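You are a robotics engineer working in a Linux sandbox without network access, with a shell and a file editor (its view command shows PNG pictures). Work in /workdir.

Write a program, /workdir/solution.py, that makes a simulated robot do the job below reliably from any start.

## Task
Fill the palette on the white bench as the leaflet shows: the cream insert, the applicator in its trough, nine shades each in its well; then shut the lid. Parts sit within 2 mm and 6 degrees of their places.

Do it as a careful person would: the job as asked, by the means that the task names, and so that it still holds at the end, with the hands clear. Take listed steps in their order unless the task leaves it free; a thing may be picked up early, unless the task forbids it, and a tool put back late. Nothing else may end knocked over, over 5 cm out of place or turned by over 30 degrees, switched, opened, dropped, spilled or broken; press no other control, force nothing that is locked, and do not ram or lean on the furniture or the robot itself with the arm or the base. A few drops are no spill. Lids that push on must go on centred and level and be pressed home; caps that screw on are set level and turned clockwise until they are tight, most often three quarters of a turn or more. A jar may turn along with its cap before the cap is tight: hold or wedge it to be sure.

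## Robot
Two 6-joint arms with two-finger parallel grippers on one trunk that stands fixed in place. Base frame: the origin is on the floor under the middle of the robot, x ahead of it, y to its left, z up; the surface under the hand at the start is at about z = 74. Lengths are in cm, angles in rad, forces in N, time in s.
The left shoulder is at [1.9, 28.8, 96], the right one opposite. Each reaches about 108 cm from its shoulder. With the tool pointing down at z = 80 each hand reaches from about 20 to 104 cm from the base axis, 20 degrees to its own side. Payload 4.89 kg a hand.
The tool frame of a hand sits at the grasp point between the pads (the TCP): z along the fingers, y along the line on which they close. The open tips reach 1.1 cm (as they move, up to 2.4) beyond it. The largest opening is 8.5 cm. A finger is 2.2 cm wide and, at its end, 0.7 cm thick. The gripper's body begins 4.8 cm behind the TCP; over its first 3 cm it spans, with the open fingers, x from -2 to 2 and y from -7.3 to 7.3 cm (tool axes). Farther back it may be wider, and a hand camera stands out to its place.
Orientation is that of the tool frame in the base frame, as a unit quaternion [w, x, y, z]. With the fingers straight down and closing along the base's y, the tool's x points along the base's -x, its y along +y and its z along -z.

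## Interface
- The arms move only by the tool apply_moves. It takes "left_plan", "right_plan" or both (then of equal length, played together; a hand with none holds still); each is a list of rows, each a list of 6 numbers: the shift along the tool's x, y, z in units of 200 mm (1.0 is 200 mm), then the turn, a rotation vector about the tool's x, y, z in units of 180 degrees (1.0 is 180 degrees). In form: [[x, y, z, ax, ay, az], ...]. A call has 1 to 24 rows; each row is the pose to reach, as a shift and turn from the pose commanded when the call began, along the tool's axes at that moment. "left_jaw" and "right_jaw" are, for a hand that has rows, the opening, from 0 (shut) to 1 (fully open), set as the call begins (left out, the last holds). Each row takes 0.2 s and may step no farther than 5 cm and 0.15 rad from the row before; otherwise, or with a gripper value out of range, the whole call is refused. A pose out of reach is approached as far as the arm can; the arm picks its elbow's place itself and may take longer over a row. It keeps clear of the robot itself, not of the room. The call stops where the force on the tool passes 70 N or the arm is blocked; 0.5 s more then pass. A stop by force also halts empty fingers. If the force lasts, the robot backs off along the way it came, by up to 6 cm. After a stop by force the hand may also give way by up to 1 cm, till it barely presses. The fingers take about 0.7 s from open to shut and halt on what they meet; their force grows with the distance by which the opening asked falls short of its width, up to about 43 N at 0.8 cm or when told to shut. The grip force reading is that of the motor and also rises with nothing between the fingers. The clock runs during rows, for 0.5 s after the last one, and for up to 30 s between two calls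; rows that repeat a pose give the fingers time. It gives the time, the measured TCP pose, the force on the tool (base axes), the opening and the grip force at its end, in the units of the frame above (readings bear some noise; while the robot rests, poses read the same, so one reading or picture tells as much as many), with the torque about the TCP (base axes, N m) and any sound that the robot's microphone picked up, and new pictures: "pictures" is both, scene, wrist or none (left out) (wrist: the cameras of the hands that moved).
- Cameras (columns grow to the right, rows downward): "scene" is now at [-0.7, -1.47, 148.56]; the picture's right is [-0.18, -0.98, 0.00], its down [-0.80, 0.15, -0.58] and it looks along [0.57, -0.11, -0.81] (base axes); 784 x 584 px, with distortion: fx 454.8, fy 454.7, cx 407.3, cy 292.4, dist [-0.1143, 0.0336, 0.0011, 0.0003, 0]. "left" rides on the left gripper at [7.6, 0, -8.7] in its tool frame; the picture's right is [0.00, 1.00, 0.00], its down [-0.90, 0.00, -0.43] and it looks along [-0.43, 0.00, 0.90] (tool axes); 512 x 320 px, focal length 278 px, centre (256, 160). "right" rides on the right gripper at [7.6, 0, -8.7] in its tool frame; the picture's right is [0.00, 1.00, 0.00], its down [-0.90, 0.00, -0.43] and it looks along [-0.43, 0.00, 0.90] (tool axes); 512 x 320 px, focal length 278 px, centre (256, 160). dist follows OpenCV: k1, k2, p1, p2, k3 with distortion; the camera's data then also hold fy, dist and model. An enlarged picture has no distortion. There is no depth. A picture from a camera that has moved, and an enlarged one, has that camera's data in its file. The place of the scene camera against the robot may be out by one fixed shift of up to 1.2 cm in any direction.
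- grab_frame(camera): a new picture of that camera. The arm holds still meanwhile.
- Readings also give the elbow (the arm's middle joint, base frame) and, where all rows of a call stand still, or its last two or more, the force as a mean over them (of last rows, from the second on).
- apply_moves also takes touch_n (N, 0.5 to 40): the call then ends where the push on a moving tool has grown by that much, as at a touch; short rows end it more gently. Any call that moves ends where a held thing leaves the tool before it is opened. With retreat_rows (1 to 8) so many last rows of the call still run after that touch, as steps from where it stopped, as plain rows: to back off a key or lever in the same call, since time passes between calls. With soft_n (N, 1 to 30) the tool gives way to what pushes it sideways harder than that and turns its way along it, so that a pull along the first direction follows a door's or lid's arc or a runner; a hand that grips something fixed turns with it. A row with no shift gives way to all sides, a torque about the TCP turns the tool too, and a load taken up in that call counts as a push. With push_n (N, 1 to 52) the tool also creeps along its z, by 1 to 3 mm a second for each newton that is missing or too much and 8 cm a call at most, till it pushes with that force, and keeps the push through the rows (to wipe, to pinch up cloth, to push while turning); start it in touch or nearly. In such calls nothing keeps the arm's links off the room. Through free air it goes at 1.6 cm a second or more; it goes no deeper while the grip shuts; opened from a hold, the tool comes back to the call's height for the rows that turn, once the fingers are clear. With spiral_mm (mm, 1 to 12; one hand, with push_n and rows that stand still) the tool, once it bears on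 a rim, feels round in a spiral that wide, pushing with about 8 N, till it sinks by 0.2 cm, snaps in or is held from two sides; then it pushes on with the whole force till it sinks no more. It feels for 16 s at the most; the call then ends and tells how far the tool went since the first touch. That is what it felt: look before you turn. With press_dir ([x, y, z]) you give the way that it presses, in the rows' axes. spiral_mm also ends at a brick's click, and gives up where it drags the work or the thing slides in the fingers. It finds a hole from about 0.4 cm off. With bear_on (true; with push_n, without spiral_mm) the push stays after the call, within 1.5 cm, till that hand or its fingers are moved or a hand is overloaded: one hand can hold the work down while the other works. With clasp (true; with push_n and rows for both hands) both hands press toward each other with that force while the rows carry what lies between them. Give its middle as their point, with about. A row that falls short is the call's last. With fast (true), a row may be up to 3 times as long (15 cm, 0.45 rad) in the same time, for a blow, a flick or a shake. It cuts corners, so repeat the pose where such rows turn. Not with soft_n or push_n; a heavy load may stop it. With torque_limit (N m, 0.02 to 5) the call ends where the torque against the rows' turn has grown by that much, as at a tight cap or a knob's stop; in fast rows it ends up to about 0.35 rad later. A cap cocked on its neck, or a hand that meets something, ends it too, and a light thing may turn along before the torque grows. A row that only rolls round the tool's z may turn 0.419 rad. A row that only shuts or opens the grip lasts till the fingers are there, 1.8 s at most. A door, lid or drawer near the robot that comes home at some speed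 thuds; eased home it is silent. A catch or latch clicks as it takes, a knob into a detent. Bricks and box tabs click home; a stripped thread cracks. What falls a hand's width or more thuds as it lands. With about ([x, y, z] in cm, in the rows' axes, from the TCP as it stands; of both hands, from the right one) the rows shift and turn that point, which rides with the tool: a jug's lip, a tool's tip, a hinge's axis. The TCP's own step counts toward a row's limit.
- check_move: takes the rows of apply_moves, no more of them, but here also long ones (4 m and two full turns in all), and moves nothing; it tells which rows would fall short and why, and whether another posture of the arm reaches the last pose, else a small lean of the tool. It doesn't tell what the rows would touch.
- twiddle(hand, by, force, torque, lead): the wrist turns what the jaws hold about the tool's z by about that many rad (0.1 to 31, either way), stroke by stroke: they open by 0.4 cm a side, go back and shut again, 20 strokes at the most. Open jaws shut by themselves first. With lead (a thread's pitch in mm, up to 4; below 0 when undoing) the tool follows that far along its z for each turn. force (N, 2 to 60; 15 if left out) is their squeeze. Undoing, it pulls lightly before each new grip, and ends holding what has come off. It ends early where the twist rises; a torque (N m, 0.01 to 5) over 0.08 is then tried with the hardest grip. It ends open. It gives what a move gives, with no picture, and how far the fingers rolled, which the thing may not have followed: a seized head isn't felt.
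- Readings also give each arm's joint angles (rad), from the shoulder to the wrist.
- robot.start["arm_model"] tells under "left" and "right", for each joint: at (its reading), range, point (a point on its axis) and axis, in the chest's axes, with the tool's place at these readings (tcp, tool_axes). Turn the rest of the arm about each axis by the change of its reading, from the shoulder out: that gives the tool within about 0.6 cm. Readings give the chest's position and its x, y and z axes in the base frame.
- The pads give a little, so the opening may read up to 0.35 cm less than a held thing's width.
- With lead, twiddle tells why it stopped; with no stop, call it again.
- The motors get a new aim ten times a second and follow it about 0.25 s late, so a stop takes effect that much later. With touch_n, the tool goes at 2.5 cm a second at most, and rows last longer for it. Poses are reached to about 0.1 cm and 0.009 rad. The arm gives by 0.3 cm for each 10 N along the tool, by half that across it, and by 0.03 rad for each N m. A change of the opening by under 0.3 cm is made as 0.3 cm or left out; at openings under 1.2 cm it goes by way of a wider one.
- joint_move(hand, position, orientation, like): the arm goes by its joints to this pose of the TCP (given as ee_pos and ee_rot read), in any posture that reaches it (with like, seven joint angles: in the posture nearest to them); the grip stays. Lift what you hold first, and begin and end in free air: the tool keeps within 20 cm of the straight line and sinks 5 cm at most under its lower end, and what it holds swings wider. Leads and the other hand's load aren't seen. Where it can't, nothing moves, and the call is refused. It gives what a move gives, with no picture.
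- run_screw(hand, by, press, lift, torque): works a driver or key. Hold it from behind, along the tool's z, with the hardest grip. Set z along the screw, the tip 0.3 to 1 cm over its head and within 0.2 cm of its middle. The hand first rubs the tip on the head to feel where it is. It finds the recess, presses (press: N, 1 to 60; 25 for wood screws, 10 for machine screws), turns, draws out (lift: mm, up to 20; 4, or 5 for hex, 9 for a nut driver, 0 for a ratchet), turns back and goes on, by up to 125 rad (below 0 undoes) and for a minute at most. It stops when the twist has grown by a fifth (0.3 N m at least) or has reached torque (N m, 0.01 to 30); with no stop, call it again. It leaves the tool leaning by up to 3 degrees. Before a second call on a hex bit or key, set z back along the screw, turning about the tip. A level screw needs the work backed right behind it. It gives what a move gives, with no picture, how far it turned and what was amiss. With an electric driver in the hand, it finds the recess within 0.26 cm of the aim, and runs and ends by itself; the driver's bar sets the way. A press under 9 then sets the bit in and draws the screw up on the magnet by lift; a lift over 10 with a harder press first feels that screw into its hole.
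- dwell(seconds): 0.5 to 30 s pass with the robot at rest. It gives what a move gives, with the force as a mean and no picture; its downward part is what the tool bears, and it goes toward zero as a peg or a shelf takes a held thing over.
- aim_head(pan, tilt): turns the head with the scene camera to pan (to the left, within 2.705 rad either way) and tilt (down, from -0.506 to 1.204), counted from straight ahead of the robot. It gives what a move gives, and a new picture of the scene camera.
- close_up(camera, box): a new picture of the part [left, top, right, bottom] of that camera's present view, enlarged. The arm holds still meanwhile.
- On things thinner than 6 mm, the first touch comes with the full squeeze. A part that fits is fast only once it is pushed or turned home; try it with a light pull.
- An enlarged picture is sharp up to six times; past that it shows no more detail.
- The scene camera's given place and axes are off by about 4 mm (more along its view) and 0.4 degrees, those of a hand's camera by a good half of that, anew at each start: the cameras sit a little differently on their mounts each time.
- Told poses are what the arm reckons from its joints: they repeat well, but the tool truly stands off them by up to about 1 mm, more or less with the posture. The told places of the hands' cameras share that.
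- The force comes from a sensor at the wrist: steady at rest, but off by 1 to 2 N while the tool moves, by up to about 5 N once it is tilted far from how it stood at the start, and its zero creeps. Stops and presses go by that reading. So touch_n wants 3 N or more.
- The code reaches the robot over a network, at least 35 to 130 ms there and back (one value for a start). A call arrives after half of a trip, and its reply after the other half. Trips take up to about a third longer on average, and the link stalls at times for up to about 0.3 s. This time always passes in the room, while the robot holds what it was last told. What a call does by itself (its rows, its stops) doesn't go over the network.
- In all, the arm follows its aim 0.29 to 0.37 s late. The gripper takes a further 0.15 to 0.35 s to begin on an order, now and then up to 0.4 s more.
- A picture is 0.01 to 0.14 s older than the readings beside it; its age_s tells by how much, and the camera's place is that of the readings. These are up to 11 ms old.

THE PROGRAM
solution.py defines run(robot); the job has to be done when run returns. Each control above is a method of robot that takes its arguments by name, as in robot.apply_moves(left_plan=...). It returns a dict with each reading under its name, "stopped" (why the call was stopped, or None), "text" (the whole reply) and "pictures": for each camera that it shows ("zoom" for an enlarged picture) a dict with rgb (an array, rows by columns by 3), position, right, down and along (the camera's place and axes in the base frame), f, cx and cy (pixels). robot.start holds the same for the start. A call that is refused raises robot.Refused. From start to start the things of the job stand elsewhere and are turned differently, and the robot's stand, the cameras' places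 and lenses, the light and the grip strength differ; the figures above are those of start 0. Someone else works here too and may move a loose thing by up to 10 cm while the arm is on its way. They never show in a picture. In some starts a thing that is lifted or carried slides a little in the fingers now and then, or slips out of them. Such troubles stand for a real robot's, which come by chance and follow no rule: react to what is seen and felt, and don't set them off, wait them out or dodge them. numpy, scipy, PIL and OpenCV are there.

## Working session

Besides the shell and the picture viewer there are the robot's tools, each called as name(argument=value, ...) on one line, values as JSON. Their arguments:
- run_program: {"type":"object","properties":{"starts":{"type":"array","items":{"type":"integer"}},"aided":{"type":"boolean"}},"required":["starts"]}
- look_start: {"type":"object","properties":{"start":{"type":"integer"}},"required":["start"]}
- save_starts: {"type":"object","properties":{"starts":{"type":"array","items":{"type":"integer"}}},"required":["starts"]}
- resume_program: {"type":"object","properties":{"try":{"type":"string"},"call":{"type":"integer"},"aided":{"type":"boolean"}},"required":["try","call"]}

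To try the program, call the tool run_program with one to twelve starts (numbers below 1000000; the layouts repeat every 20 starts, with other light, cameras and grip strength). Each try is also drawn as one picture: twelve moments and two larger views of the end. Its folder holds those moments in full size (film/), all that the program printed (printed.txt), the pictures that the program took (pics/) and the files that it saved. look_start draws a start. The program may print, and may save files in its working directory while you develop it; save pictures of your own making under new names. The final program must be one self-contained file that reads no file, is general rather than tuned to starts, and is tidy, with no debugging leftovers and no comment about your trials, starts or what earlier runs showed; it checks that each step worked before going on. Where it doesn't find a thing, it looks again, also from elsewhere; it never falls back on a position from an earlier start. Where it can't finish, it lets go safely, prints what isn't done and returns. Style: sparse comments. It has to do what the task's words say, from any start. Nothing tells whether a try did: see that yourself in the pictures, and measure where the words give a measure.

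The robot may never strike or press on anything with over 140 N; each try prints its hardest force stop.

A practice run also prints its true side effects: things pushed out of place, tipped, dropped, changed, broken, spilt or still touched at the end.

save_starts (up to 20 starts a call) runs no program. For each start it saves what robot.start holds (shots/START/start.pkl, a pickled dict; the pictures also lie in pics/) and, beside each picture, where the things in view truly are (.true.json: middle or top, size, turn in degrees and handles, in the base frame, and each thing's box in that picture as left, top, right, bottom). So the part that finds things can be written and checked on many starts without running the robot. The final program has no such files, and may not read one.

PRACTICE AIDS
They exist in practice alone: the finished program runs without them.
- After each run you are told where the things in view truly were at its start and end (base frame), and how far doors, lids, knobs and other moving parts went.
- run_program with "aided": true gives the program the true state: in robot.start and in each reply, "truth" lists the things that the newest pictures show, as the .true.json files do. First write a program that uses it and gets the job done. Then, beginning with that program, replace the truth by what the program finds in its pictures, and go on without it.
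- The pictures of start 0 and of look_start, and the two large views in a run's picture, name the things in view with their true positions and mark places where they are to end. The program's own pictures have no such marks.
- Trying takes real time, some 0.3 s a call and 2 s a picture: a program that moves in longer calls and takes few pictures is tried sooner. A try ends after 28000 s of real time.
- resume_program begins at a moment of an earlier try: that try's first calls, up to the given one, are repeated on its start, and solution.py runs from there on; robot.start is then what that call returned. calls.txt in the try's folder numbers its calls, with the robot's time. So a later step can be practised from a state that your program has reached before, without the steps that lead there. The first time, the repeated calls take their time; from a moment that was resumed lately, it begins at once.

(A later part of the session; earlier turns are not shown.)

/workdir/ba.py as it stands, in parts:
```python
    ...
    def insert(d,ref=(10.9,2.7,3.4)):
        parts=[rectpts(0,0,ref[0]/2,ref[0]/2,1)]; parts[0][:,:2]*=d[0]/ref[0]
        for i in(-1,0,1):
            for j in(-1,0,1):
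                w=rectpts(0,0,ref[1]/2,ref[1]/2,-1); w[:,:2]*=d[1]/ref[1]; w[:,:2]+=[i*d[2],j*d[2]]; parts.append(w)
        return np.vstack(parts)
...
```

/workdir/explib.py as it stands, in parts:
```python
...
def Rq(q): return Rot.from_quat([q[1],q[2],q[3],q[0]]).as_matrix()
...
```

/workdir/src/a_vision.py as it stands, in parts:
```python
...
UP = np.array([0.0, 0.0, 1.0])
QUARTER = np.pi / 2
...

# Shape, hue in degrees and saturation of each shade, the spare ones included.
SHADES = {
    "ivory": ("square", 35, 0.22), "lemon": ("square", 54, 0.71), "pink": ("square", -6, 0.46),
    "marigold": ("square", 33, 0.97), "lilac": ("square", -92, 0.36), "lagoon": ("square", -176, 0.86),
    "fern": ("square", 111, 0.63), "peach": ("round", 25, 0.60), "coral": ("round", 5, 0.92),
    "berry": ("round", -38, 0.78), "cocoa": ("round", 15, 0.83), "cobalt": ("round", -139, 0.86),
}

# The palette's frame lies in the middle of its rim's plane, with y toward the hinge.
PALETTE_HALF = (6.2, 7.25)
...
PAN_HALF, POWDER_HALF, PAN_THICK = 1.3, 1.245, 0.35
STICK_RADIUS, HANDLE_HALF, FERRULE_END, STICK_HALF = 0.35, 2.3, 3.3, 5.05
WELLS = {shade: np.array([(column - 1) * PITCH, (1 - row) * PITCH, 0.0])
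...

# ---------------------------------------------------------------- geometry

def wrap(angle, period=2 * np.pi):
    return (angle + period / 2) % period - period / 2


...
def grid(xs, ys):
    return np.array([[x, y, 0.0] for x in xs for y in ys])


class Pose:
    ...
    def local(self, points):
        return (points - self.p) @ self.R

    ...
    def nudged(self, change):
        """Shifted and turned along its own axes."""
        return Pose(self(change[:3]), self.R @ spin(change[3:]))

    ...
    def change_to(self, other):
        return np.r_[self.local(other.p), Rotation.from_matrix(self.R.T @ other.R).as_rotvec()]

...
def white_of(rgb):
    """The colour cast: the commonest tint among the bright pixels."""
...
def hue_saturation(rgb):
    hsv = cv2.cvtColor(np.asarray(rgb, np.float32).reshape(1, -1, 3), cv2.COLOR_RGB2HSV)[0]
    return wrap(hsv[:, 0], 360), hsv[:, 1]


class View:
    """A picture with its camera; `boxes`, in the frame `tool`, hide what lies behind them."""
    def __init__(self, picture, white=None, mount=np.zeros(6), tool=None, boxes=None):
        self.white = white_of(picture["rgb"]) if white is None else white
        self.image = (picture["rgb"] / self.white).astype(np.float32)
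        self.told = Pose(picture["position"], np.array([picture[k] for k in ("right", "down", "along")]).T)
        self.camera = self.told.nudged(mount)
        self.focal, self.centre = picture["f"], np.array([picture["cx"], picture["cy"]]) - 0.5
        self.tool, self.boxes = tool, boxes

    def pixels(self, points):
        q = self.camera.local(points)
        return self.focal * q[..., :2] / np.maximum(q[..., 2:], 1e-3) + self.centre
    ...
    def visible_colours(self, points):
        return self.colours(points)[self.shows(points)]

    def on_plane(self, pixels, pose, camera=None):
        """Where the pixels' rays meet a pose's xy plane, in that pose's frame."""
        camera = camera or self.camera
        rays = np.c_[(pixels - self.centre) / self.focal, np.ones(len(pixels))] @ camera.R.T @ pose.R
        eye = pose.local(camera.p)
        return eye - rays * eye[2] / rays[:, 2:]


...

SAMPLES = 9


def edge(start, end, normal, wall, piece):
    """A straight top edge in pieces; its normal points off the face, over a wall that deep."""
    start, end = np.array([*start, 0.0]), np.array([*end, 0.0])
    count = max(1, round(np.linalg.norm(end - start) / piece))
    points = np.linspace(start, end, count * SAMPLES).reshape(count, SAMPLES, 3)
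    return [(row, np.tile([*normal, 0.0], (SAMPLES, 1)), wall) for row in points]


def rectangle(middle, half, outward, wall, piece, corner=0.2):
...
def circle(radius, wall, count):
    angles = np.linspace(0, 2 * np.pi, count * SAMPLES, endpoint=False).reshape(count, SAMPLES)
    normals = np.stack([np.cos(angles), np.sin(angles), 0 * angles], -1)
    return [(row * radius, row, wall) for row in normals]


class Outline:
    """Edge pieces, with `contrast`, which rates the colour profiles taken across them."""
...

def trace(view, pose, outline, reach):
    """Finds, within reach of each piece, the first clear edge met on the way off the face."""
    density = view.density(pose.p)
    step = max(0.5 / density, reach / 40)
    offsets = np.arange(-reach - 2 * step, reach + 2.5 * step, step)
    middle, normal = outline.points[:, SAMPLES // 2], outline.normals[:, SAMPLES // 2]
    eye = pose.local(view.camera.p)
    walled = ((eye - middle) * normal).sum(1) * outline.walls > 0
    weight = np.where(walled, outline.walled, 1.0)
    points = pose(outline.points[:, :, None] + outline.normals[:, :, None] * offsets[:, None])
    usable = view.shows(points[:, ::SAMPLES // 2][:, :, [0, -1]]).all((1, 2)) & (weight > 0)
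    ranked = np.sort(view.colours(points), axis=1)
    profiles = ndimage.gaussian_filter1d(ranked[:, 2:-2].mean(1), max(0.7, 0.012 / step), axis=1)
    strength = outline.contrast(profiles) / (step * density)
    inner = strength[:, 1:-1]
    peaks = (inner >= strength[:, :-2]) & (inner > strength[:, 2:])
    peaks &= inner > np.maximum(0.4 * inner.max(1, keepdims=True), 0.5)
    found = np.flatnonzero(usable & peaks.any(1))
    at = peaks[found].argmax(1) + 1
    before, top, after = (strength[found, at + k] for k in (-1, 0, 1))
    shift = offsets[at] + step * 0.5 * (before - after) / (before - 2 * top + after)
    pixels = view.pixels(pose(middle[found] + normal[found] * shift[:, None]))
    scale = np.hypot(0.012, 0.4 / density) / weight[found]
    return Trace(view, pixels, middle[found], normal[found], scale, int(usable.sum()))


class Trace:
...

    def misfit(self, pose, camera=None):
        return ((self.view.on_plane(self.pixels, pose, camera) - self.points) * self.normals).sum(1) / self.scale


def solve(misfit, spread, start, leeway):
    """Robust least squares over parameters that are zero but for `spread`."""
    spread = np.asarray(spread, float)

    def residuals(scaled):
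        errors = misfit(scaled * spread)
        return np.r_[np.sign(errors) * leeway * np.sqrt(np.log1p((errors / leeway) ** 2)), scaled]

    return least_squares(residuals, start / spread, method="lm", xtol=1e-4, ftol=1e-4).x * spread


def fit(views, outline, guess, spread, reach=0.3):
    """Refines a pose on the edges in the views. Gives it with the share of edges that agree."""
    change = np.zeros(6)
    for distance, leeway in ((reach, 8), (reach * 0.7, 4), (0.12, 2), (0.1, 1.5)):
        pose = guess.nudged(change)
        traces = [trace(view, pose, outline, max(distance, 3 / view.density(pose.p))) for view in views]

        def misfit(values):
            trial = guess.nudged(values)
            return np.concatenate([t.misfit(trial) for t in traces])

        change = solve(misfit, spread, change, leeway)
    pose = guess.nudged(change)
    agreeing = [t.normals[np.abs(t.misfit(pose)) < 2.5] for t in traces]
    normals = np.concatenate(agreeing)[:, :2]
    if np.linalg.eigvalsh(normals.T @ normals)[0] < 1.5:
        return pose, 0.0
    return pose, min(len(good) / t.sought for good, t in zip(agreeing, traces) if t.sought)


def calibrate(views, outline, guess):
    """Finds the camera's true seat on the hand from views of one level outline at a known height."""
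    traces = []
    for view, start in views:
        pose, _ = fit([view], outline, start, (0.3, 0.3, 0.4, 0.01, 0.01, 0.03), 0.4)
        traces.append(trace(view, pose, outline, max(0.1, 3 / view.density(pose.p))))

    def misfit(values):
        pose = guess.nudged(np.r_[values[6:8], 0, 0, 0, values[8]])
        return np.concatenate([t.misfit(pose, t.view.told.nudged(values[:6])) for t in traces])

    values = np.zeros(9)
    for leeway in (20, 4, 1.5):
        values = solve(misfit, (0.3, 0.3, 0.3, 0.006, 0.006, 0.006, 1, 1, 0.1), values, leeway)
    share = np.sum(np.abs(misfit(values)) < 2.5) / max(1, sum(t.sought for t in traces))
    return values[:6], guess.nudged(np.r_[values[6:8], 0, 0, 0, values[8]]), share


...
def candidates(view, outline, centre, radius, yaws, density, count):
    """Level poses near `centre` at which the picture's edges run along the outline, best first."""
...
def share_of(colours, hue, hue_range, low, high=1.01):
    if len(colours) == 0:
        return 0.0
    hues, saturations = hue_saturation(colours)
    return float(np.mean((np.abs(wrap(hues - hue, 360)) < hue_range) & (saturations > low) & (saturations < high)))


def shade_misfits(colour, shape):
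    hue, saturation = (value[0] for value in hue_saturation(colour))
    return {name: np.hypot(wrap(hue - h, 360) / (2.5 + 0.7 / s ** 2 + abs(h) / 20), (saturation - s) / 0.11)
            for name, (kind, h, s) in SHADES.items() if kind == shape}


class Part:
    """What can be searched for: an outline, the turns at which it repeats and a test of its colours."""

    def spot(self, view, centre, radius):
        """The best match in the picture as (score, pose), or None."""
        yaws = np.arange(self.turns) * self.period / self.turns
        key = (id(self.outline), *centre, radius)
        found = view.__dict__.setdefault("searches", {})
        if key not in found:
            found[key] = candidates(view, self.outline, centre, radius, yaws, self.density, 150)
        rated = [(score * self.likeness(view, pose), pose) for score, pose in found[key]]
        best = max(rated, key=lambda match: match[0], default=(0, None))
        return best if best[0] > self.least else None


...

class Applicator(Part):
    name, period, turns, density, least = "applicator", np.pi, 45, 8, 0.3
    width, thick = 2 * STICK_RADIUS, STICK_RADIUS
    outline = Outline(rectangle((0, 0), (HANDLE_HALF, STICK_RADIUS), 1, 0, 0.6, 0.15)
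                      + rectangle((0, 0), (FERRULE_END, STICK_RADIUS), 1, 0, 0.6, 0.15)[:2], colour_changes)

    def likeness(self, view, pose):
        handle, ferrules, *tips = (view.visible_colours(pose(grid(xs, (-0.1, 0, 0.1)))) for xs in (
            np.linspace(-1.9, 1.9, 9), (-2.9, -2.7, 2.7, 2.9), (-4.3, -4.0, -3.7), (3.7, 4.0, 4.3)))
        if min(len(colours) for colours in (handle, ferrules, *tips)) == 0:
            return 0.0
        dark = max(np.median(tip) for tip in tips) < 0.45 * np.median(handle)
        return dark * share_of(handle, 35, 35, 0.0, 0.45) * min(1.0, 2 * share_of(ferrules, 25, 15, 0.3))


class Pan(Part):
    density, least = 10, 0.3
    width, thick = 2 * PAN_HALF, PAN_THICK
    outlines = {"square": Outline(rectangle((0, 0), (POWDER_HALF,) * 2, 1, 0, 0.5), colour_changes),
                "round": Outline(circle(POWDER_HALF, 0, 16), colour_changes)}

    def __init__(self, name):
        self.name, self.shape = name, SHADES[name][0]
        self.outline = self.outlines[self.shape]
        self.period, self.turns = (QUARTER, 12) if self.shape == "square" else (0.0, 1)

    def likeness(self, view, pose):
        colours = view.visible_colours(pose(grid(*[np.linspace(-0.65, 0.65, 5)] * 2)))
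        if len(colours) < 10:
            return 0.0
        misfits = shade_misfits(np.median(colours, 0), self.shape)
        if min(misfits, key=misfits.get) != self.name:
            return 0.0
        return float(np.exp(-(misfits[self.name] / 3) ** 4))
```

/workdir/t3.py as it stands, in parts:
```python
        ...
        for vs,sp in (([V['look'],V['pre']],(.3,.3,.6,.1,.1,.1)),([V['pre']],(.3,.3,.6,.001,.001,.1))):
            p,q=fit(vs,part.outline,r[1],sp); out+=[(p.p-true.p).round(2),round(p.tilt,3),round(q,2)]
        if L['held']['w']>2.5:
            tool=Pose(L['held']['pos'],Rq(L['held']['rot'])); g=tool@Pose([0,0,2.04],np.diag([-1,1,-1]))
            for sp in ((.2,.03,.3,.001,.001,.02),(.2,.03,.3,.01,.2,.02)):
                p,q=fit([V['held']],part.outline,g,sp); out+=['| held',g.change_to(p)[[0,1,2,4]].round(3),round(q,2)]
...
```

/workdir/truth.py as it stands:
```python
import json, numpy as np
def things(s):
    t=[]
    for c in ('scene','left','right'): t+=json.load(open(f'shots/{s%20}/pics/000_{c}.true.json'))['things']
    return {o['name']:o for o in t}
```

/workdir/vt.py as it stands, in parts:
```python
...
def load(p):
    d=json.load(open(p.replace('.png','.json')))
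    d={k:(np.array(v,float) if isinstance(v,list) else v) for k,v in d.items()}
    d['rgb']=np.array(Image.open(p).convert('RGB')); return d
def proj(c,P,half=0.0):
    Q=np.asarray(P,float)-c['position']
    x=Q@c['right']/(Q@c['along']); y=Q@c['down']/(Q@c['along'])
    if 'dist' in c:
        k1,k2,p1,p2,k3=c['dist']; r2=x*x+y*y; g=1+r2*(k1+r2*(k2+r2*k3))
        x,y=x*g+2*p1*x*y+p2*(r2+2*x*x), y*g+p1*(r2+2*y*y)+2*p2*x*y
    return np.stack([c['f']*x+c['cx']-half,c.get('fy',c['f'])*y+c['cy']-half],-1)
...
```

View /workdir/pics/m.png

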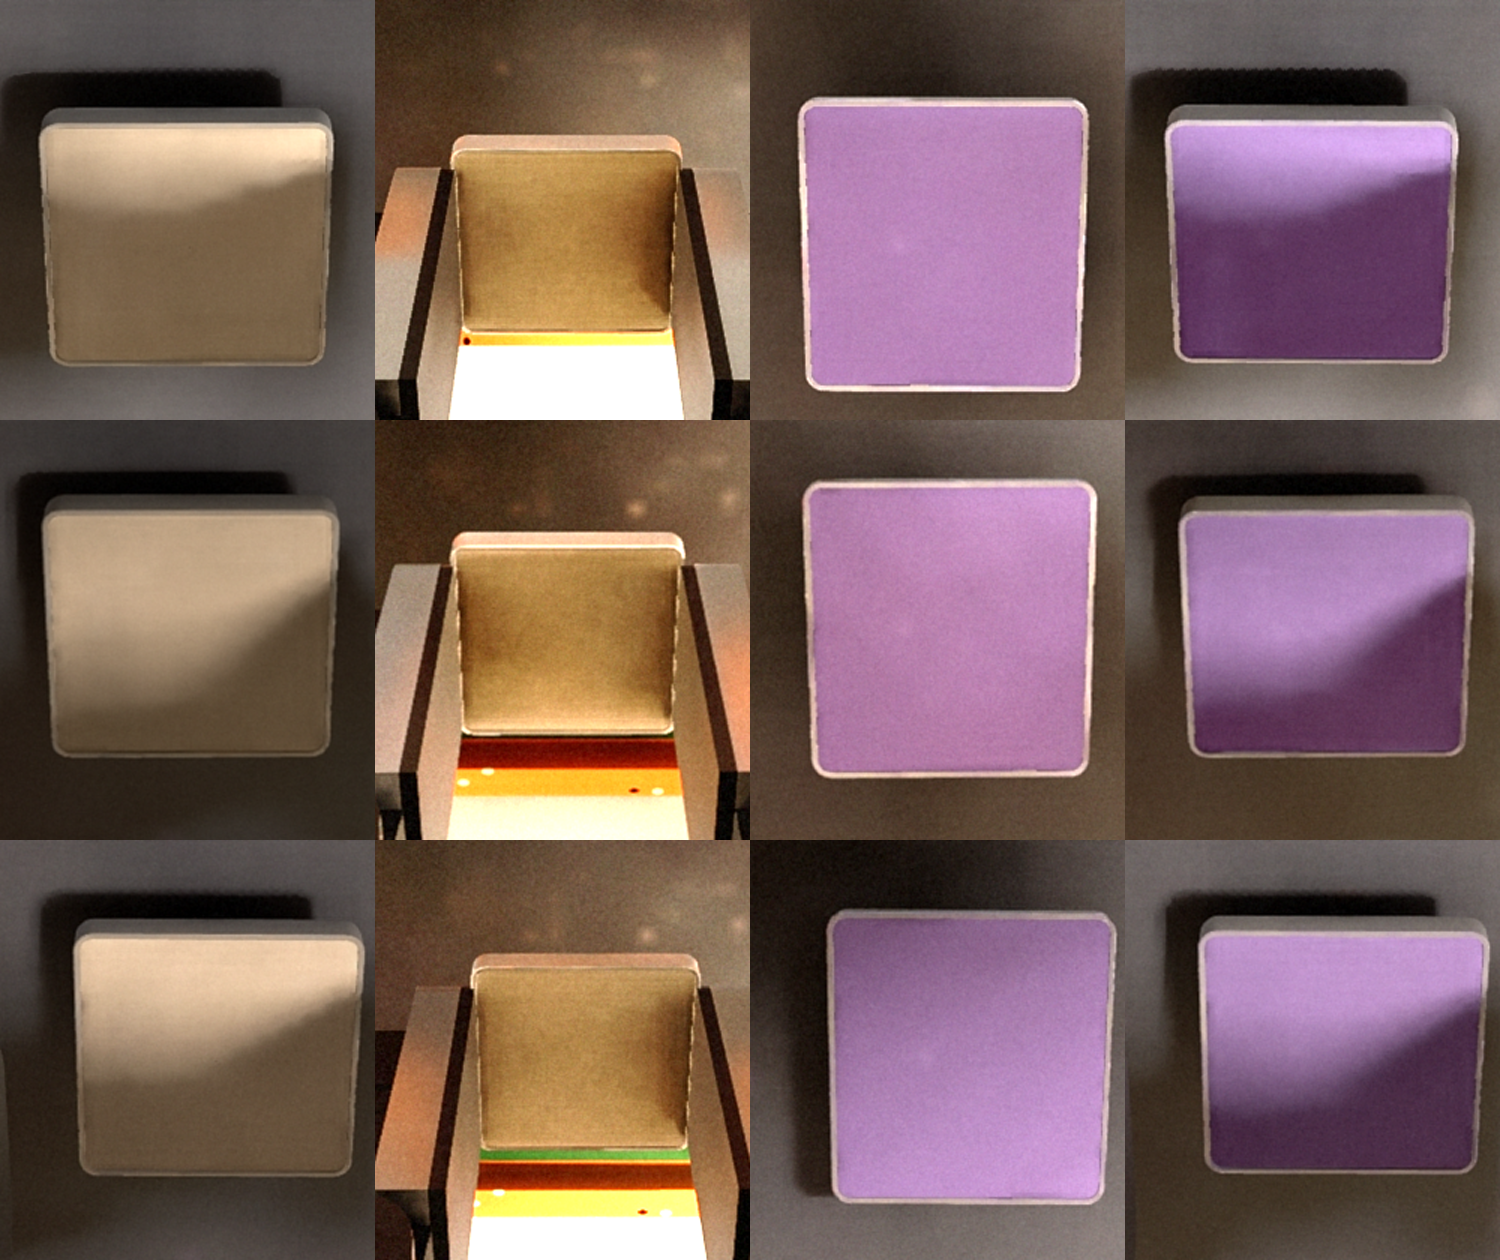

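View /workdir/pics/m1.png

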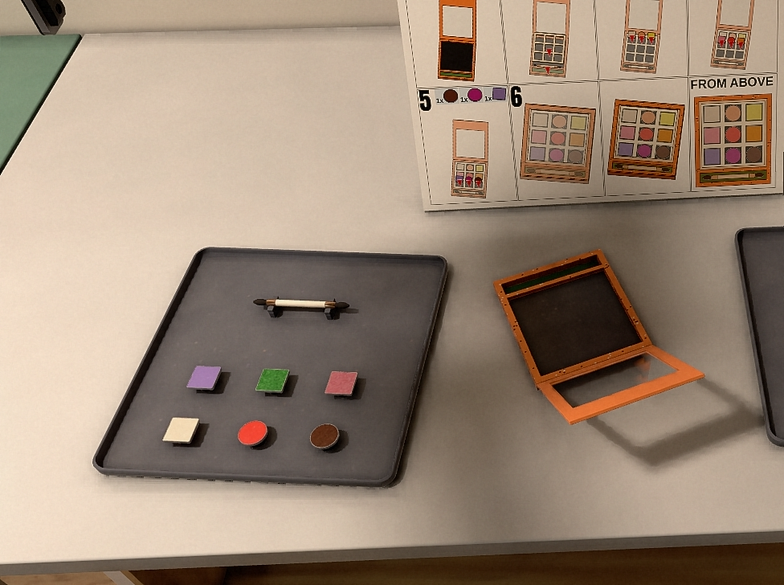

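View /workdir/pics/m2.png

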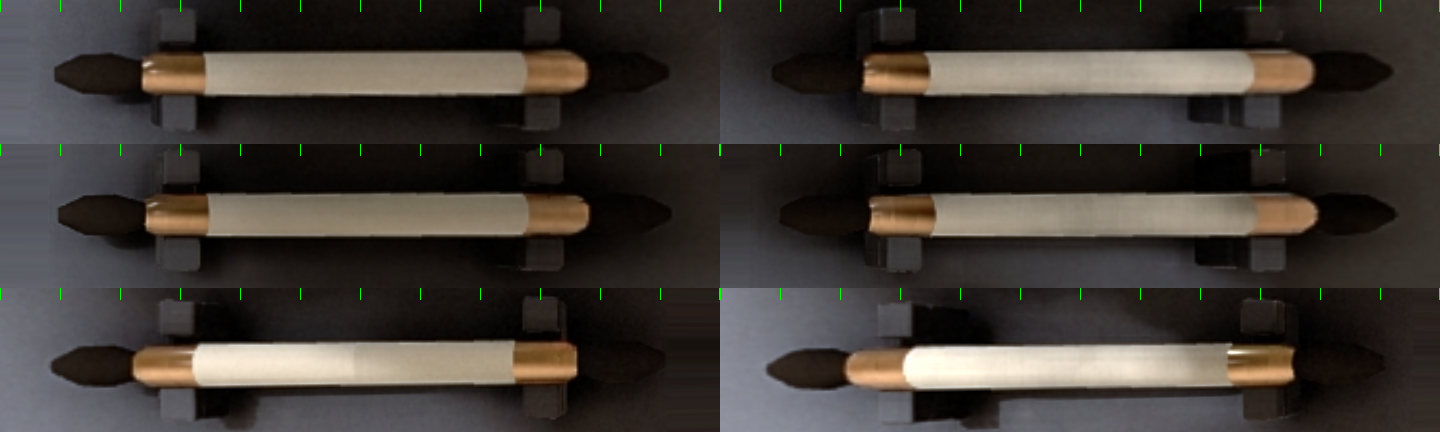

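```bash
cd /workdir && cat > col2.py <<'E'
import sys; sys.path.insert(0,'src')
from a_vision import *
import json,pickle
from vt import load, proj
np.set_printoptions(suppress=True,linewidth=200)
D={n:[] for n in SHADES}
def level(im): return np.percentile(im.min(-1)[::3,::3],90)
def samp(c,P,W):
    q=proj(c,P,.5).astype(np.float32)
    return np.median(cv2.remap(c['rgb'],q[None,:,0],q[None,:,1],cv2.INTER_LINEAR)[0].astype(float),0)/W
g=grid((-.3,0,.3),(-.3,0,.3))
for s in range(20):
  for cam in ('scene','left','right'):
    c=load(f'shots/{s}/pics/000_{cam}.png'); W=white_of(c['rgb']); L=level(c['rgb']/W)
    for o in json.load(open(f'shots/{s}/pics/000_{cam}.true.json'))['things']:
        n=[k for k in SHADES if k in o['name']]
        if not n or 'box' not in o: continue
        b=o['box']; q=np.array([(b[0]+b[2])/2,(b[1]+b[3])/2]); 
        if b[2]-b[0]<8 or b[3]-b[1]<6: continue
        x,y=int(q[0]),int(q[1]); v=np.median(c['rgb'][max(0,y-1):y+2,max(0,x-1):x+2].reshape(-1,3),0)/W
        h,sa=hue_saturation(v); D[n[0]].append([h[0],sa[0],v.max()/L,cam=='scene'])
for n,a in D.items():
    a=np.array(a); a[:,0]=wrap(a[:,0]-SHADES[n][1],360)+SHADES[n][1]
    print(n,len(a),*[np.percentile(a[:,k],[3,15,50,85,97]).round(2 if k else 0) for k in range(3)])
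E
python3 col2.py; python3 -c "
from truth import things
T=things(0)
for k in ('sponge applicator','square ivory matte pan','nine well insert','papaya palette','papaya palette lid'): print(T[k])"
```

```text
ivory 30 [ 34.  35.  53. 122. 144.] [0.05 0.06 0.08 0.12 0.14] [1.03 1.1  1.17 1.2  1.24]
lemon 29 [50. 52. 53. 54. 54.] [0.68 0.7  0.73 0.81 0.88] [0.55 0.63 0.76 0.86 0.88]
pink 35 [-14. -13. -12. -11.  -5.] [0.4  0.41 0.42 0.42 0.43] [0.76 0.78 0.92 0.97 1.  ]
marigold 31 [32. 33. 33. 34. 34.] [0.95 0.98 0.98 0.99 0.99] [0.8  0.82 0.85 0.99 1.07]
lilac 35 [-102. -101. -100.  -98.  -97.] [0.34 0.34 0.35 0.36 0.36] [0.9  0.91 1.02 1.07 1.08]
lagoon 31 [-177. -177. -176. -176. -175.] [0.84 0.85 0.86 0.88 0.9 ] [0.6  0.68 0.71 0.88 0.94]
fern 24 [111. 112. 113. 115. 116.] [0.54 0.56 0.57 0.59 0.63] [0.54 0.57 0.65 0.68 0.69]
peach 36 [24. 24. 25. 27. 28.] [0.58 0.59 0.61 0.66 0.76] [0.58 0.66 0.75 0.87 0.91]
coral 30 [4. 4. 5. 6. 6.] [0.68 0.7  0.74 0.77 0.78] [1.   1.04 1.14 1.19 1.21]
berry 37 [-40. -38. -33. -26. -24.] [0.74 0.79 0.83 0.87 0.93] [0.4  0.44 0.58 0.71 0.9 ]
cocoa 29 [20. 20. 21. 22. 23.] [0.61 0.63 0.67 0.71 0.76] [0.38 0.41 0.47 0.5  0.51]
cobalt 17 [-139. -139. -139. -138. -136.] [0.8  0.81 0.83 0.86 0.88] [0.54 0.61 0.69 0.74 0.82]
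{'name': 'sponge applicator', 'centre': [58.3, 21.8, 75.6], 'size': [0.7, 0.7, 10.1], 'yaw': -175.0, 'tilt': 90, 'foot_top_z': [75.2, 76.1]}
{'name': 'square ivory matte pan', 'centre': [42.1, 27.3, 75.5], 'size': [2.6, 2.6, 0.4], 'yaw': -85.0, 'tilt': 0, 'foot_top_z': [75.3, 75.6]}
{'name': 'nine well insert', 'centre': [59.9, -35.1, 75.4], 'size': [10.9, 10.9, 0.3], 'yaw': -90.0, 'tilt': 0, 'foot_top_z': [75.3, 75.6], 'box': [303, 63, 394, 141]}
{'name': 'papaya palette', 'centre': [48.0, -8.3, 74.6], 'size': [12.4, 14.5, 1.2], 'yaw': -127.0, 'tilt': 0, 'foot_top_z': [74.0, 75.2], 'box': [490, 5, 512, 45]}Traceback (most recent call last):
  File "<string>", line 4, in <module>
    for k in ('sponge applicator','square ivory matte pan','nine well insert','papaya palette','papaya palette lid'): print(T[k])
                                                                                                                            ~^^^
KeyError: 'papaya palette lid'
```

```bash
cd /workdir && cat > col3.py <<'E'
import sys; sys.path.insert(0,'src')
from a_vision import *
import json,pickle
from vt import load, proj
np.set_printoptions(suppress=True,linewidth=200)
D={n:[] for n in ('peach','cocoa','ivory','coral')}
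a=np.linspace(0,6.28,16,endpoint=False); ring=np.c_[np.cos(a),np.sin(a),0*a]*2.4
def samp(c,P,W):
    q=proj(c,P,.5).astype(np.float32)
    return np.median(cv2.remap(c['rgb'],q[None,:,0],q[None,:,1],cv2.INTER_LINEAR)[0].astype(float),0)/W
for s in range(20):
  for cam in ('scene','left','right'):
    c=load(f'shots/{s}/pics/000_{cam}.png'); W=white_of(c['rgb']); L=np.percentile((c['rgb']/W).min(-1),90)
    for o in json.load(open(f'shots/{s}/pics/000_{cam}.true.json'))['things']:
        n=[k for k in D if k in o['name']]
        if not n or 'box' not in o: continue
        b=o['box']; q=np.array([(b[0]+b[2])/2,(b[1]+b[3])/2]); 
        if b[2]-b[0]<8 or b[3]-b[1]<6: continue
        x,y=int(q[0]),int(q[1]); v=np.median(c['rgb'][max(0,y-1):y+2,max(0,x-1):x+2].reshape(-1,3),0)/W
        d=q-proj(c,np.array(o['centre'])); c2=dict(c); c2['cx']=c['cx']+d[0]; c2['cy']=c['cy']+d[1]
        r=samp(c2,np.array(o['centre'])+ring,W)
        if r.max()>5: D[n[0]].append([v.max()/r.mean(),r.mean()/L,hue_saturation(r)[1][0]])
for n,a in D.items():
    a=np.array(a); print(n,len(a),*[np.percentile(a[:,k],[0,5,50,95,100]).round(2) for k in range(3)])
E
python3 col3.py
```

```text
peach 36 [1.87 1.93 2.15 3.91 5.59] [0.14 0.16 0.34 0.46 0.47] [0.02 0.04 0.07 0.24 0.42]
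cocoa 29 [0.94 0.96 1.   1.04 1.05] [0.37 0.37 0.47 0.51 0.51] [0.04 0.07 0.08 0.1  0.1 ]
ivory 30 [2.2  2.21 2.33 2.52 2.56] [0.41 0.43 0.5  0.53 0.54] [0.07 0.07 0.08 0.1  0.12]
coral 30 [2.09 2.14 2.38 2.55 2.65] [0.37 0.41 0.49 0.51 0.52] [0.07 0.08 0.09 0.1  0.11]
```

```bash
cd /workdir && python3 - <<'E'
s=open('src/a_vision.py').read()
def rep(a,b,new):
    global s
    i=s.index(a); j=s.index(b,i); s=s[:i]+new+s[j:]
rep('# Shape, hue in degrees',"# The palette's frame",'''# Each shade's shape, hue with its leeway (degrees), saturation, and brightness over that of the tray.
SHADES = {
    "ivory": ("square", 40, 180, (0.0, 0.4), (1.6, 99)),
    "peach": ("round", 26, 9, (0.45, 0.88), (1.45, 99)),
    "lemon": ("square", 52, 10, (0.55, 1.01), (1.2, 99)),
    "pink": ("square", -8, 14, (0.3, 0.7), (1.2, 99)),
    "coral": ("round", 3, 7, (0.55, 1.01), (1.45, 99)),
    "marigold": ("square", 33, 8, (0.8, 1.01), (1.2, 99)),
    "lilac": ("square", -92, 25, (0.2, 0.65), (1.2, 99)),
    "berry": ("round", -34, 20, (0.6, 1.01), (0.7, 99)),
    "cocoa": ("round", 19, 9, (0.45, 1.01), (0.4, 1.45)),
}

''')
s=s.replace("0.35, 2.3, 3.3, 5.05","0.35, 2.62, 3.63, 5.05")
s=s.replace('''        self.tool, self.boxes = tool, boxes
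''','''        self.tool, self.boxes = tool, boxes
        self.brightest = np.percentile(self.image[::4, ::4].min(-1), 90)
        self.searches = {}
''')
rep('    def on_plane(','# ------','''    def on_plane(self, pixels, pose, camera=None, height=0.0):
        """Where the pixels' rays come to that height in a pose's frame."""
        camera = camera or self.camera
        rays = np.c_[(pixels - self.centre) / self.focal, np.ones(len(pixels))] @ camera.R.T @ pose.R
        eye = pose.local(camera.p)
        return eye + rays * ((height - eye[2]) / rays[:, 2])[:, None]


''')
s=s.replace('''def edge(start, end, normal, wall, piece):''','''def edge(start, end, normal, wall, piece, height=0.0):''').replace("np.array([*start, 0.0]), np.array([*end, 0.0])","np.array([*start, height]), np.array([*end, height])")
s=s.replace('''def trace(view''','''def tint_changes(profiles):
    """Rises where the colour departs from that of the face, whatever the shading."""
    tint = profiles[:, :4].mean(1, keepdims=True) + 1e-3
    tint /= np.linalg.norm(tint, axis=-1, keepdims=True)
    foreign = np.linalg.norm(profiles - (profiles * tint).sum(-1, keepdims=True) * tint, axis=-1)
    ceiling = np.linalg.norm(profiles[:, :4].mean(1), axis=-1, keepdims=True) + 40
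    return np.gradient(np.minimum(foreign, ceiling), axis=-1)


def trace(view''')
rep('    def misfit(self, pose, camera=None):','def solve','''    def misfit(self, pose, camera=None, swell=0.0):
        seen = self.view.on_plane(self.pixels, pose, camera, self.points[:, 2])
        return (((seen - self.points) * self.normals).sum(1) - swell) / self.scale


''')
rep('def fit(','def calibrate','''def fit(views, outline, guess, spread, reach=0.3):
    """Refines a pose on the edges in the views. Gives it with the share of edges that agree."""
    change = np.zeros(7)
    for distance, leeway in ((reach, 8), (reach * 0.7, 4), (0.12, 2), (0.1, 1.5)):
        pose = guess.nudged(change[:6])
        traces = [trace(view, pose, outline, max(distance, 3 / view.density(pose.p))) for view in views]

        def misfit(values):
            trial = guess.nudged(values[:6])
            return np.concatenate([t.misfit(trial, swell=values[6]) for t in traces])

        change = solve(misfit, (*spread, EDGE_SWELL), change, leeway)
    pose = guess.nudged(change[:6])
    agreeing = [t.normals[np.abs(t.misfit(pose, swell=change[6])) < 2.5] for t in traces]
    normals = np.concatenate(agreeing)[:, :2]
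    if np.linalg.eigvalsh(normals.T @ normals)[0] < 1.5:
        return pose, 0.0
    fit.swell = change[6]
    return pose, min(len(good) / t.sought for good, t in zip(agreeing, traces) if t.sought)


''')
s=s.replace("SAMPLES = 9\n","SAMPLES = 9\nEDGE_SWELL = 0.015\n")
rep('def shade_misfits','class Part','''def tray_around(view, points):
    """The brightness at the points if they lie on a dark tray, else None."""
    colours = view.visible_colours(points)
    if len(colours) < len(points) / 3:
        return None
    colour = np.median(colours, 0)
    return colour.mean() if colour.mean() < 0.65 * view.brightest and np.ptp(colour) < 0.25 * colour.max() else None


''')
rep('        found = view.__dict__','        rated =','''        if key not in view.searches:
            view.searches[key] = candidates(view, self.outline, centre, radius, yaws, self.density, 150)
''')
s=s.replace("for score, pose in found[key]]","for score, pose in view.searches[key]]")
s=s[:s.index('class Applicator')]+'''class Applicator(Part):
    name, period, turns, density, least = "applicator", np.pi, 45, 8, 0.3
    width, thick = 2 * STICK_RADIUS, STICK_RADIUS
    outline = Outline([piece for side in (-1, 1) for piece in
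                       edge((-2.4, side * STICK_RADIUS), (2.4, side * STICK_RADIUS), (0, side), 0, 0.6)
                       + edge((side * HANDLE_HALF, -0.12), (side * HANDLE_HALF, 0.12), (side, 0), 0, 0.12, 0.34)
                       + edge((side * FERRULE_END, -0.12), (side * FERRULE_END, 0.12), (side, 0), 0, 0.12, 0.28)],
                      colour_changes)

    def likeness(self, view, pose):
        handle, *ends = (view.visible_colours(pose(grid(xs, (-0.1, 0, 0.1)) + 0.2 * UP)) for xs in (
            np.linspace(-2.2, 2.2, 9), (-3.3, -3.1, -2.9), (2.9, 3.1, 3.3), (-4.6, -4.3, -4.0), (4.0, 4.3, 4.6)))
        if min(len(colours) for colours in (handle, *ends)) == 0:
            return 0.0
        copper = min(share_of(ferrule, 28, 16, 0.25) for ferrule in ends[:2])
        dark = max(np.median(tip) for tip in ends[2:]) < 0.45 * np.median(handle)
        on_tray = tray_around(view, pose(grid(np.linspace(-2, 2, 5), (-1.6, 1.6)))) is not None
        return dark * share_of(handle, 0, 181, -1, 0.4) * min(1.0, 3 * copper) * (1.0 if on_tray else 0.7)


class Pan(Part):
    density, least = 10, 0.4
    width, thick = 2 * PAN_HALF, PAN_THICK
    outlines = {"square": Outline(rectangle((0, 0), (POWDER_HALF,) * 2, 1, 0, 0.5), tint_changes),
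                "round": Outline(circle(POWDER_HALF, 0, 16), tint_changes)}

    def __init__(self, name):
        self.name = name
        self.shape, self.hue, self.hue_range, self.saturation, self.over_tray = SHADES[name]
        self.outline = self.outlines[self.shape]
        self.period, self.turns = (QUARTER, 12) if self.shape == "square" else (0.0, 1)

    def likeness(self, view, pose):
        colours = view.visible_colours(pose(grid(*[np.linspace(-0.65, 0.65, 5)] * 2)))
        if len(colours) < 10:
            return 0.0
        colour = np.median(colours, 0)
        if not share_of(colour[None], self.hue, self.hue_range, *self.saturation):
            return 0.0
        around = pose(self.outline.points[:, 0] + self.outline.normals[:, 0] * 0.45)
        if self.name == "ivory" and colour.max() < 0.8 * np.median(view.colours(around).max(-1)):
            return 0.0
        tray = tray_around(view, pose(self.outline.points[:, 0] * 1.9))
        if tray is None:
            return 0.7
        return float(self.over_tray[0] < colour.max() / tray < self.over_tray[1])
'''
open('src/a_vision.py','w').write(s)
E
python3 t2.py | cut -c1-200; sed -i 's/out+=\[(p.p-true.p).round(2),round(p.tilt,3),round(q,2)\]/out+=[(p.p-true.p).round(2),round(p.tilt,3),round(q,2),round(fit.swell,3)]/; s/((.2,.03,.3,.001,.001,.02),(.2,.03,.3,.01,.2,.02))/((.2,.1,.3,.01,.2,.02),)/; s/round(q,2)\]$/round(q,2),round(fit.swell,3)]/; s/,(\[V\[.pre.\]\],(.3,.3,.6,.001,.001,.1)))/,)/' t3.py; python3 t3.py
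```

```text
2 scene 2.1 pale 0.93 appl 0.83 ivor 0.97 pink 0.90 cora 0.98 lila 0.92 coco 0.94
2 scene 2.0 pale 0.93 inse 0.68 peac 0.96 lemo 0.95 pink 0.68 BAD46 mari 0.96 berr 0.97
2 right 2.1 pale 0.61 inse 0.92 ivor 0.53 BAD95 peac 0.96 lemo 0.96 pink 0.42 BAD51 mari 0.97 lila 0.41 BAD61 berr 0.96
2 left 2.0 pale 0.41 appl 0.89 ivor 0.98 pink 0.91 cora 0.98 lila 0.95 coco 0.94
5 scene 2.1 appl 0.57 ivor 0.96 pink 0.91 cora 0.98 lila 0.91 coco 0.93
5 scene 2.1 pale 0.89 inse 0.82 peac 0.95 lemo 0.93 mari 0.93 berr 0.97 coco 0.45 BAD54
5 right 2.0 pale 0.84 inse 0.62 ivor 0.50 BAD90 peac 0.96 lemo 0.96 mari 0.94 lila 0.42 BAD52 berr 0.97
5 left 2.0 pale 0.95 appl 0.81 ivor 0.97 pink 0.92 cora 0.98 lila 0.94 coco 0.97
6 scene 2.0 pale 0.93 appl 0.84 ivor 0.97 pink 0.93 cora 0.99 lila 0.93 coco 0.98
6 scene 2.0 pale 0.93 inse 0.95 ivor 0.57 BAD58 peac 0.97 lemo 0.96 pink 0.53 BAD47 cora 0.49 BAD57 mari 0.96 lila 0.57 BAD55 berr 0.98 coco 0.48 BAD51
6 right 1.8 pale 0.36 inse 0.91 ivor 0.47 BAD54 peac 0.95 lemo 0.93 cora 0.44 BAD55 mari 0.95 berr 0.97
6 left 1.8 pale 0.89 appl 0.83 ivor 0.97 pink 0.92 cora 0.98 lila 0.94 coco 0.93
7 scene 2.0 appl 0.76 ivor 0.95 pink 0.92 cora 0.98 lila 0.90 coco 0.97
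7 scene 2.0 pale 0.95 inse 0.88 ivor 0.44 BAD63 peac 0.95 lemo 0.91 mari 0.92 lila 0.44 BAD59 berr 0.97
7 right 2.0 pale 0.87 inse 0.96 appl 0.37 BAD46 ivor 0.49 BAD97 peac 0.96 lemo 0.95 pink 0.46 BAD51 mari 0.93 berr 0.97
7 left 2.0 palette:MISS appl 0.73 ivor 0.96 pink 0.63 cora 0.97 lila 0.94 coco 0.95
10 scene 2.0 pale 0.96 appl 0.78 ivor 0.98 peac 0.47 BAD41 lemo 0.53 BAD47 pink 0.94 cora 0.99 mari 0.52 BAD50 lila 0.95 coco 0.98
10 scene 2.0 pale 0.90 inse 0.79 ivor 0.58 BAD64 peac 0.97 lemo 0.96 pink 0.77 BAD48 cora 0.47 BAD58 mari 0.98 lila 0.54 BAD54 berr 0.97 coco 0.45 BAD58
10 right 2.0 pale 0.41 inse 0.86 ivor 0.44 BAD100 peac 0.95 lemo 0.96 mari 0.96 berr 0.96
10 left 2.0 pale 0.80 appl 0.81 ivor 0.96 pink 0.92 cora 0.98 lila 0.93 coco 0.97
15 scene 2.0 pale 0.93 appl 0.86 ivor 0.97 pink 0.92 cora 0.98 lila 0.93 coco 0.94
15 scene 1.9 pale 0.41 inse 0.57 appl 0.49 BAD63 ivor 0.52 BAD56 peac 0.96 lemo 0.94 mari 0.94 lila 0.52 BAD52 berr 0.97
15 right 1.9 pale 0.46 inse 0.84 ivor 0.44 BAD100 peac 0.97 lemo 0.95 mari 0.97 berr 0.96
15 left 2.0 palette:MISS appl 0.80 ivor 0.95 pink 0.92 cora 0.98 lila 0.91 coco 0.96
2 ivory 0.69 [-0.08 -0.04  0.09] 0.011 1.0 0.004 | held [-0.003 -0.034 -0.037 -0.074] 1.0 -0.001
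2 coral 0.7 [-0.08  0.01  0.16] 0.004 1.0 -0.003 | held [-0.045 -0.035  0.037 -0.048] 1.0 0.002
2 lilac 0.69 [-0.02 -0.03  0.11] 0.009 1.0 -0.007
2 appli 0.62 [ 0.01  0.01 -0.06] 0.011 1.0 0.007
5 ivory 0.68 [-0.06 -0.    0.04] 0.037 1.0 0.01 | held [-0.031  0.022 -0.047 -0.006] 1.0 -0.0
5 coral 0.7 [-0.03  0.01  0.04] 0.007 1.0 -0.003
5 lilac 0.68 [-0.01 -0.01  0.07] 0.002 1.0 -0.004 | held [ 0.072  0.057 -0.028 -0.028] 1.0 -0.003
5 appli 0.6 [-0.02  0.02  0.09] 0.025 0.96 -0.001
6 ivory 0.98 [-0.02  0.01  0.11] 0.049 1.0 0.009 | held [ 0.056 -0.071 -0.004 -0.02 ] 0.94 -0.003
6 coral 0.7 [ 0.   -0.    0.05] 0.003 1.0 0.003 | held [-0.025 -0.045  0.054 -0.028] 1.0 0.001
6 lilac 0.69 [-0.03 -0.09  0.13] 0.003 1.0 -0.009 | held [ 0.107 -0.026 -0.019 -0.033] 1.0 -0.004
6 appli 0.6 [-0.03 -0.    0.08] 0.019 1.0 -0.002
7 ivory 0.69 [-0.09  0.02  0.1 ] 0.021 1.0 0.003 | held [-0.014  0.035 -0.073 -0.044] 1.0 -0.001
7 coral 0.7 [-0.04  0.03  0.12] 0.01 1.0 -0.004
7 lilac 0.68 [-0.08  0.07  0.07] 0.023 1.0 -0.005 | held [-0.014  0.021 -0.089 -0.038] 1.0 -0.002
7 appli 0.59 [-0.12  0.02 -0.02] 0.002 1.0 0.015
10 ivory 0.98 [-0.17  0.02  0.14] 0.028 0.88 0.006 | held [-0.046  0.042 -0.036 -0.049] 0.94 -0.0
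10 coral 0.69 [-0.22  0.1   0.16] 0.016 1.0 -0.008 | held [-0.106  0.045  0.042 -0.027] 0.94 0.003
10 lilac 0.68 [-0.16  0.06  0.06] 0.004 1.0 0.0 | held [-0.056  0.036 -0.006 -0.032] 1.0 0.002
10 appli 0.85 [-0.16  0.01  0.14] 0.022 1.0 0.001
15 ivory 0.98 [-0.03 -0.01  0.28] 0.077 0.69 -0.001 | held [ 0.037 -0.094 -0.01  -0.036] 1.0 -0.001
15 coral 0.7 [ 0.05 -0.03  0.07] 0.006 1.0 0.002
15 lilac 0.96 [ 0.05 -0.1   0.04] 0.01 0.5 -0.002 | held [ 0.092 -0.097 -0.053 -0.02 ] 1.0 -0.004
15 appli 0.87 [ 0.08 -0.01  0.03] 0.02 1.0 0.002
```

```bash
cd /workdir && cat > t5.py <<'E'
import sys,pickle,time; sys.path.insert(0,'src')
from a_vision import *
import a_vision
from truth import things
from explib import Rq
np.set_printoptions(suppress=True,linewidth=200)
def tp(o,z): return Pose.level([*o['centre'][:2],z],np.radians(o['yaw']))
a_vision.EDGE_SWELL=.003
FLIP=np.diag([-1,1,-1.])
for s in (2,5,7,15):
    log,TR=pickle.load(open(f'runs/011_start{s}/log.pkl','rb')); T={**things(s),**TR}
    for k in ('ivory','coral','lilac','cocoa','lemon','marigold','peach'):
        n=[q for q in T if k in q][0]
        L={l['tag'].split()[0]:l for l in log if l['tag'].endswith(n)}; m,W=pickle.load(open(f"pics/mount_{s}_{L['pre']['cam']}.pkl",'rb')); V={k:View(l['pic'],W,m) for k,l in L.items()}
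        part=Pan(k); true=tp(T[n],75.7)
        p,q=fit([V['pre']],part.outline,true,(.3,.3,.3,.005,.005,.1)); out=['pre',(p.p-true.p).round(2),round(q,2)]
        for t in ('grip','held'):
            tool=Pose(L[t]['pos'],Rq(L[t]['rot'])@FLIP)
            if t=='grip': g0=Pose(tool.local(p.p)*[1,0,1],np.eye(3))
            g=tool@g0
            for sp in ((.2,.1,.3,.005,.1,.02),):
                f,q=fit([V[t]],part.outline,g,sp); out+=['|',t,g.change_to(f)[[0,1,2,4]].round(3),round(q,2)]
        print(s,k[:5],*out)
E
python3 t5.py
```

```text
2 ivory pre [-0.06 -0.04  0.03] 1.0 | grip [ 0.092 -0.001 -0.081 -0.012] 1.0 | held [ 0.102 -0.001 -0.125 -0.013] 1.0
2 coral pre [-0.07  0.01  0.06] 1.0 | grip [ 0.029  0.009 -0.035 -0.014] 1.0 | held [ 0.048 -0.032 -0.046 -0.015] 1.0
2 lilac pre [-0.01 -0.04 -0.  ] 1.0 | grip [ 0.078 -0.026 -0.079 -0.022] 1.0 | held [ 0.09  -0.02  -0.098 -0.024] 1.0
2 cocoa pre [-0.07 -0.07  0.04] 1.0 | grip [ 0.027  0.04  -0.036 -0.008] 1.0 | held [ 0.026 -0.024 -0.043 -0.007] 1.0
2 lemon pre [-0.1  -0.01  0.  ] 1.0 | grip [ 0.044  0.005 -0.081 -0.017] 1.0 | held [ 0.032 -0.017 -0.051 -0.016] 1.0
2 marig pre [-0.06  0.03 -0.01] 1.0 | grip [ 0.012 -0.005 -0.079 -0.016] 1.0 | held [ 0.03  -0.016 -0.084 -0.014] 1.0
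2 peach pre [-0.17  0.01  0.12] 1.0 | grip [ 0.032 -0.035 -0.068 -0.013] 0.88 | held [ 0.007 -0.002 -0.03  -0.005] 1.0
5 ivory pre [-0.06 -0.    0.01] 0.88 | grip [ 0.036  0.052 -0.098 -0.007] 0.94 | held [ 0.058  0.042 -0.051 -0.008] 0.94
5 coral pre [-0.06  0.05  0.08] 1.0 | grip [ 0.037  0.028 -0.058 -0.012] 1.0 | held [ 0.016  0.04  -0.019 -0.011] 1.0
5 lilac pre [0.01 0.02 0.01] 1.0 | grip [ 0.088  0.031 -0.099 -0.017] 1.0 | held [ 0.066  0.048 -0.075 -0.018] 1.0
5 cocoa pre [-0.13  0.03  0.07] 1.0 | grip [ 0.048  0.021 -0.033 -0.008] 1.0 | held [ 0.037  0.058 -0.032 -0.006] 1.0
5 lemon pre [-0.11 -0.1  -0.04] 1.0 | grip [ 0.086 -0.079 -0.099 -0.025] 1.0 | held [ 0.045 -0.078 -0.099 -0.025] 1.0
5 marig pre [-0.01 -0.14 -0.04] 1.0 | grip [ 0.091 -0.087 -0.095 -0.025] 1.0 | held [ 0.043 -0.075 -0.072 -0.025] 1.0
5 peach pre [-0.19 -0.09  0.13] 1.0 | grip [ 0.069 -0.103 -0.099 -0.019] 1.0 | held [ 0.093 -0.096 -0.126 -0.022] 1.0
7 ivory pre [-0.11  0.04  0.06] 1.0 | grip [ 0.134  0.028 -0.178 -0.014] 0.94 | held [ 0.134  0.037 -0.149 -0.015] 1.0
7 coral pre [-0.03  0.05  0.05] 1.0 | grip [ 0.005  0.064 -0.057 -0.013] 1.0 | held [ 0.007  0.044 -0.053 -0.014] 1.0
7 lilac pre [-0.05  0.07 -0.01] 1.0 | grip [ 0.072  0.066 -0.104 -0.028] 1.0 | held [ 0.095  0.015 -0.09  -0.03 ] 1.0
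7 cocoa pre [-0.09  0.04  0.02] 1.0 | grip [ 0.039  0.051 -0.025 -0.01 ] 1.0 | held [ 0.022  0.002 -0.003 -0.01 ] 1.0
7 lemon pre [ 0.07 -0.   -0.01] 1.0 | grip [ 0.077 -0.027 -0.084 -0.02 ] 1.0 | held [ 0.102  0.008 -0.028 -0.021] 1.0
7 marig pre [ 0.04  0.02 -0.03] 1.0 | grip [ 0.009  0.024 -0.019  0.001] 1.0 | held [ 0.021  0.034  0.041 -0.01 ] 0.9
7 peach pre [0. 0. 0.] 0.0 | grip [0. 0. 0. 0.] 0.0 | held [0. 0. 0. 0.] 0.0
15 ivory pre [ 0.03 -0.04  0.06] 1.0 | grip [ 0.181 -0.066 -0.186  0.057] 0.69 | held [ 0.113 -0.09  -0.163  0.001] 0.81
15 coral pre [ 0.03 -0.05  0.05] 1.0 | grip [ 0.056 -0.074 -0.054 -0.014] 1.0 | held [ 0.041 -0.052 -0.052 -0.012] 1.0
15 lilac pre [ 0.04 -0.1  -0.01] 1.0 | grip [ 0.071 -0.084 -0.098 -0.014] 1.0 | held [ 0.088 -0.061 -0.087 -0.015] 1.0
15 cocoa pre [ 0.07 -0.05  0.06] 1.0 | grip [ 0.03  -0.095 -0.05  -0.009] 1.0 | held [ 0.026 -0.091 -0.06  -0.008] 1.0
15 lemon pre [ 0.02  0.11 -0.  ] 1.0 | grip [ 0.054  0.075 -0.107 -0.027] 1.0 | held [ 0.077  0.06  -0.102 -0.026] 1.0
15 marig pre [-0.02  0.12 -0.02] 1.0 | grip [ 0.03   0.066 -0.077 -0.023] 1.0 | held [ 0.013  0.081 -0.08  -0.023] 1.0
15 peach pre [-0.03  0.05  0.1 ] 1.0 | grip [ 0.011  0.052 -0.032 -0.017] 1.0 | held [ 0.008  0.057 -0.048 -0.015] 1.0
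```

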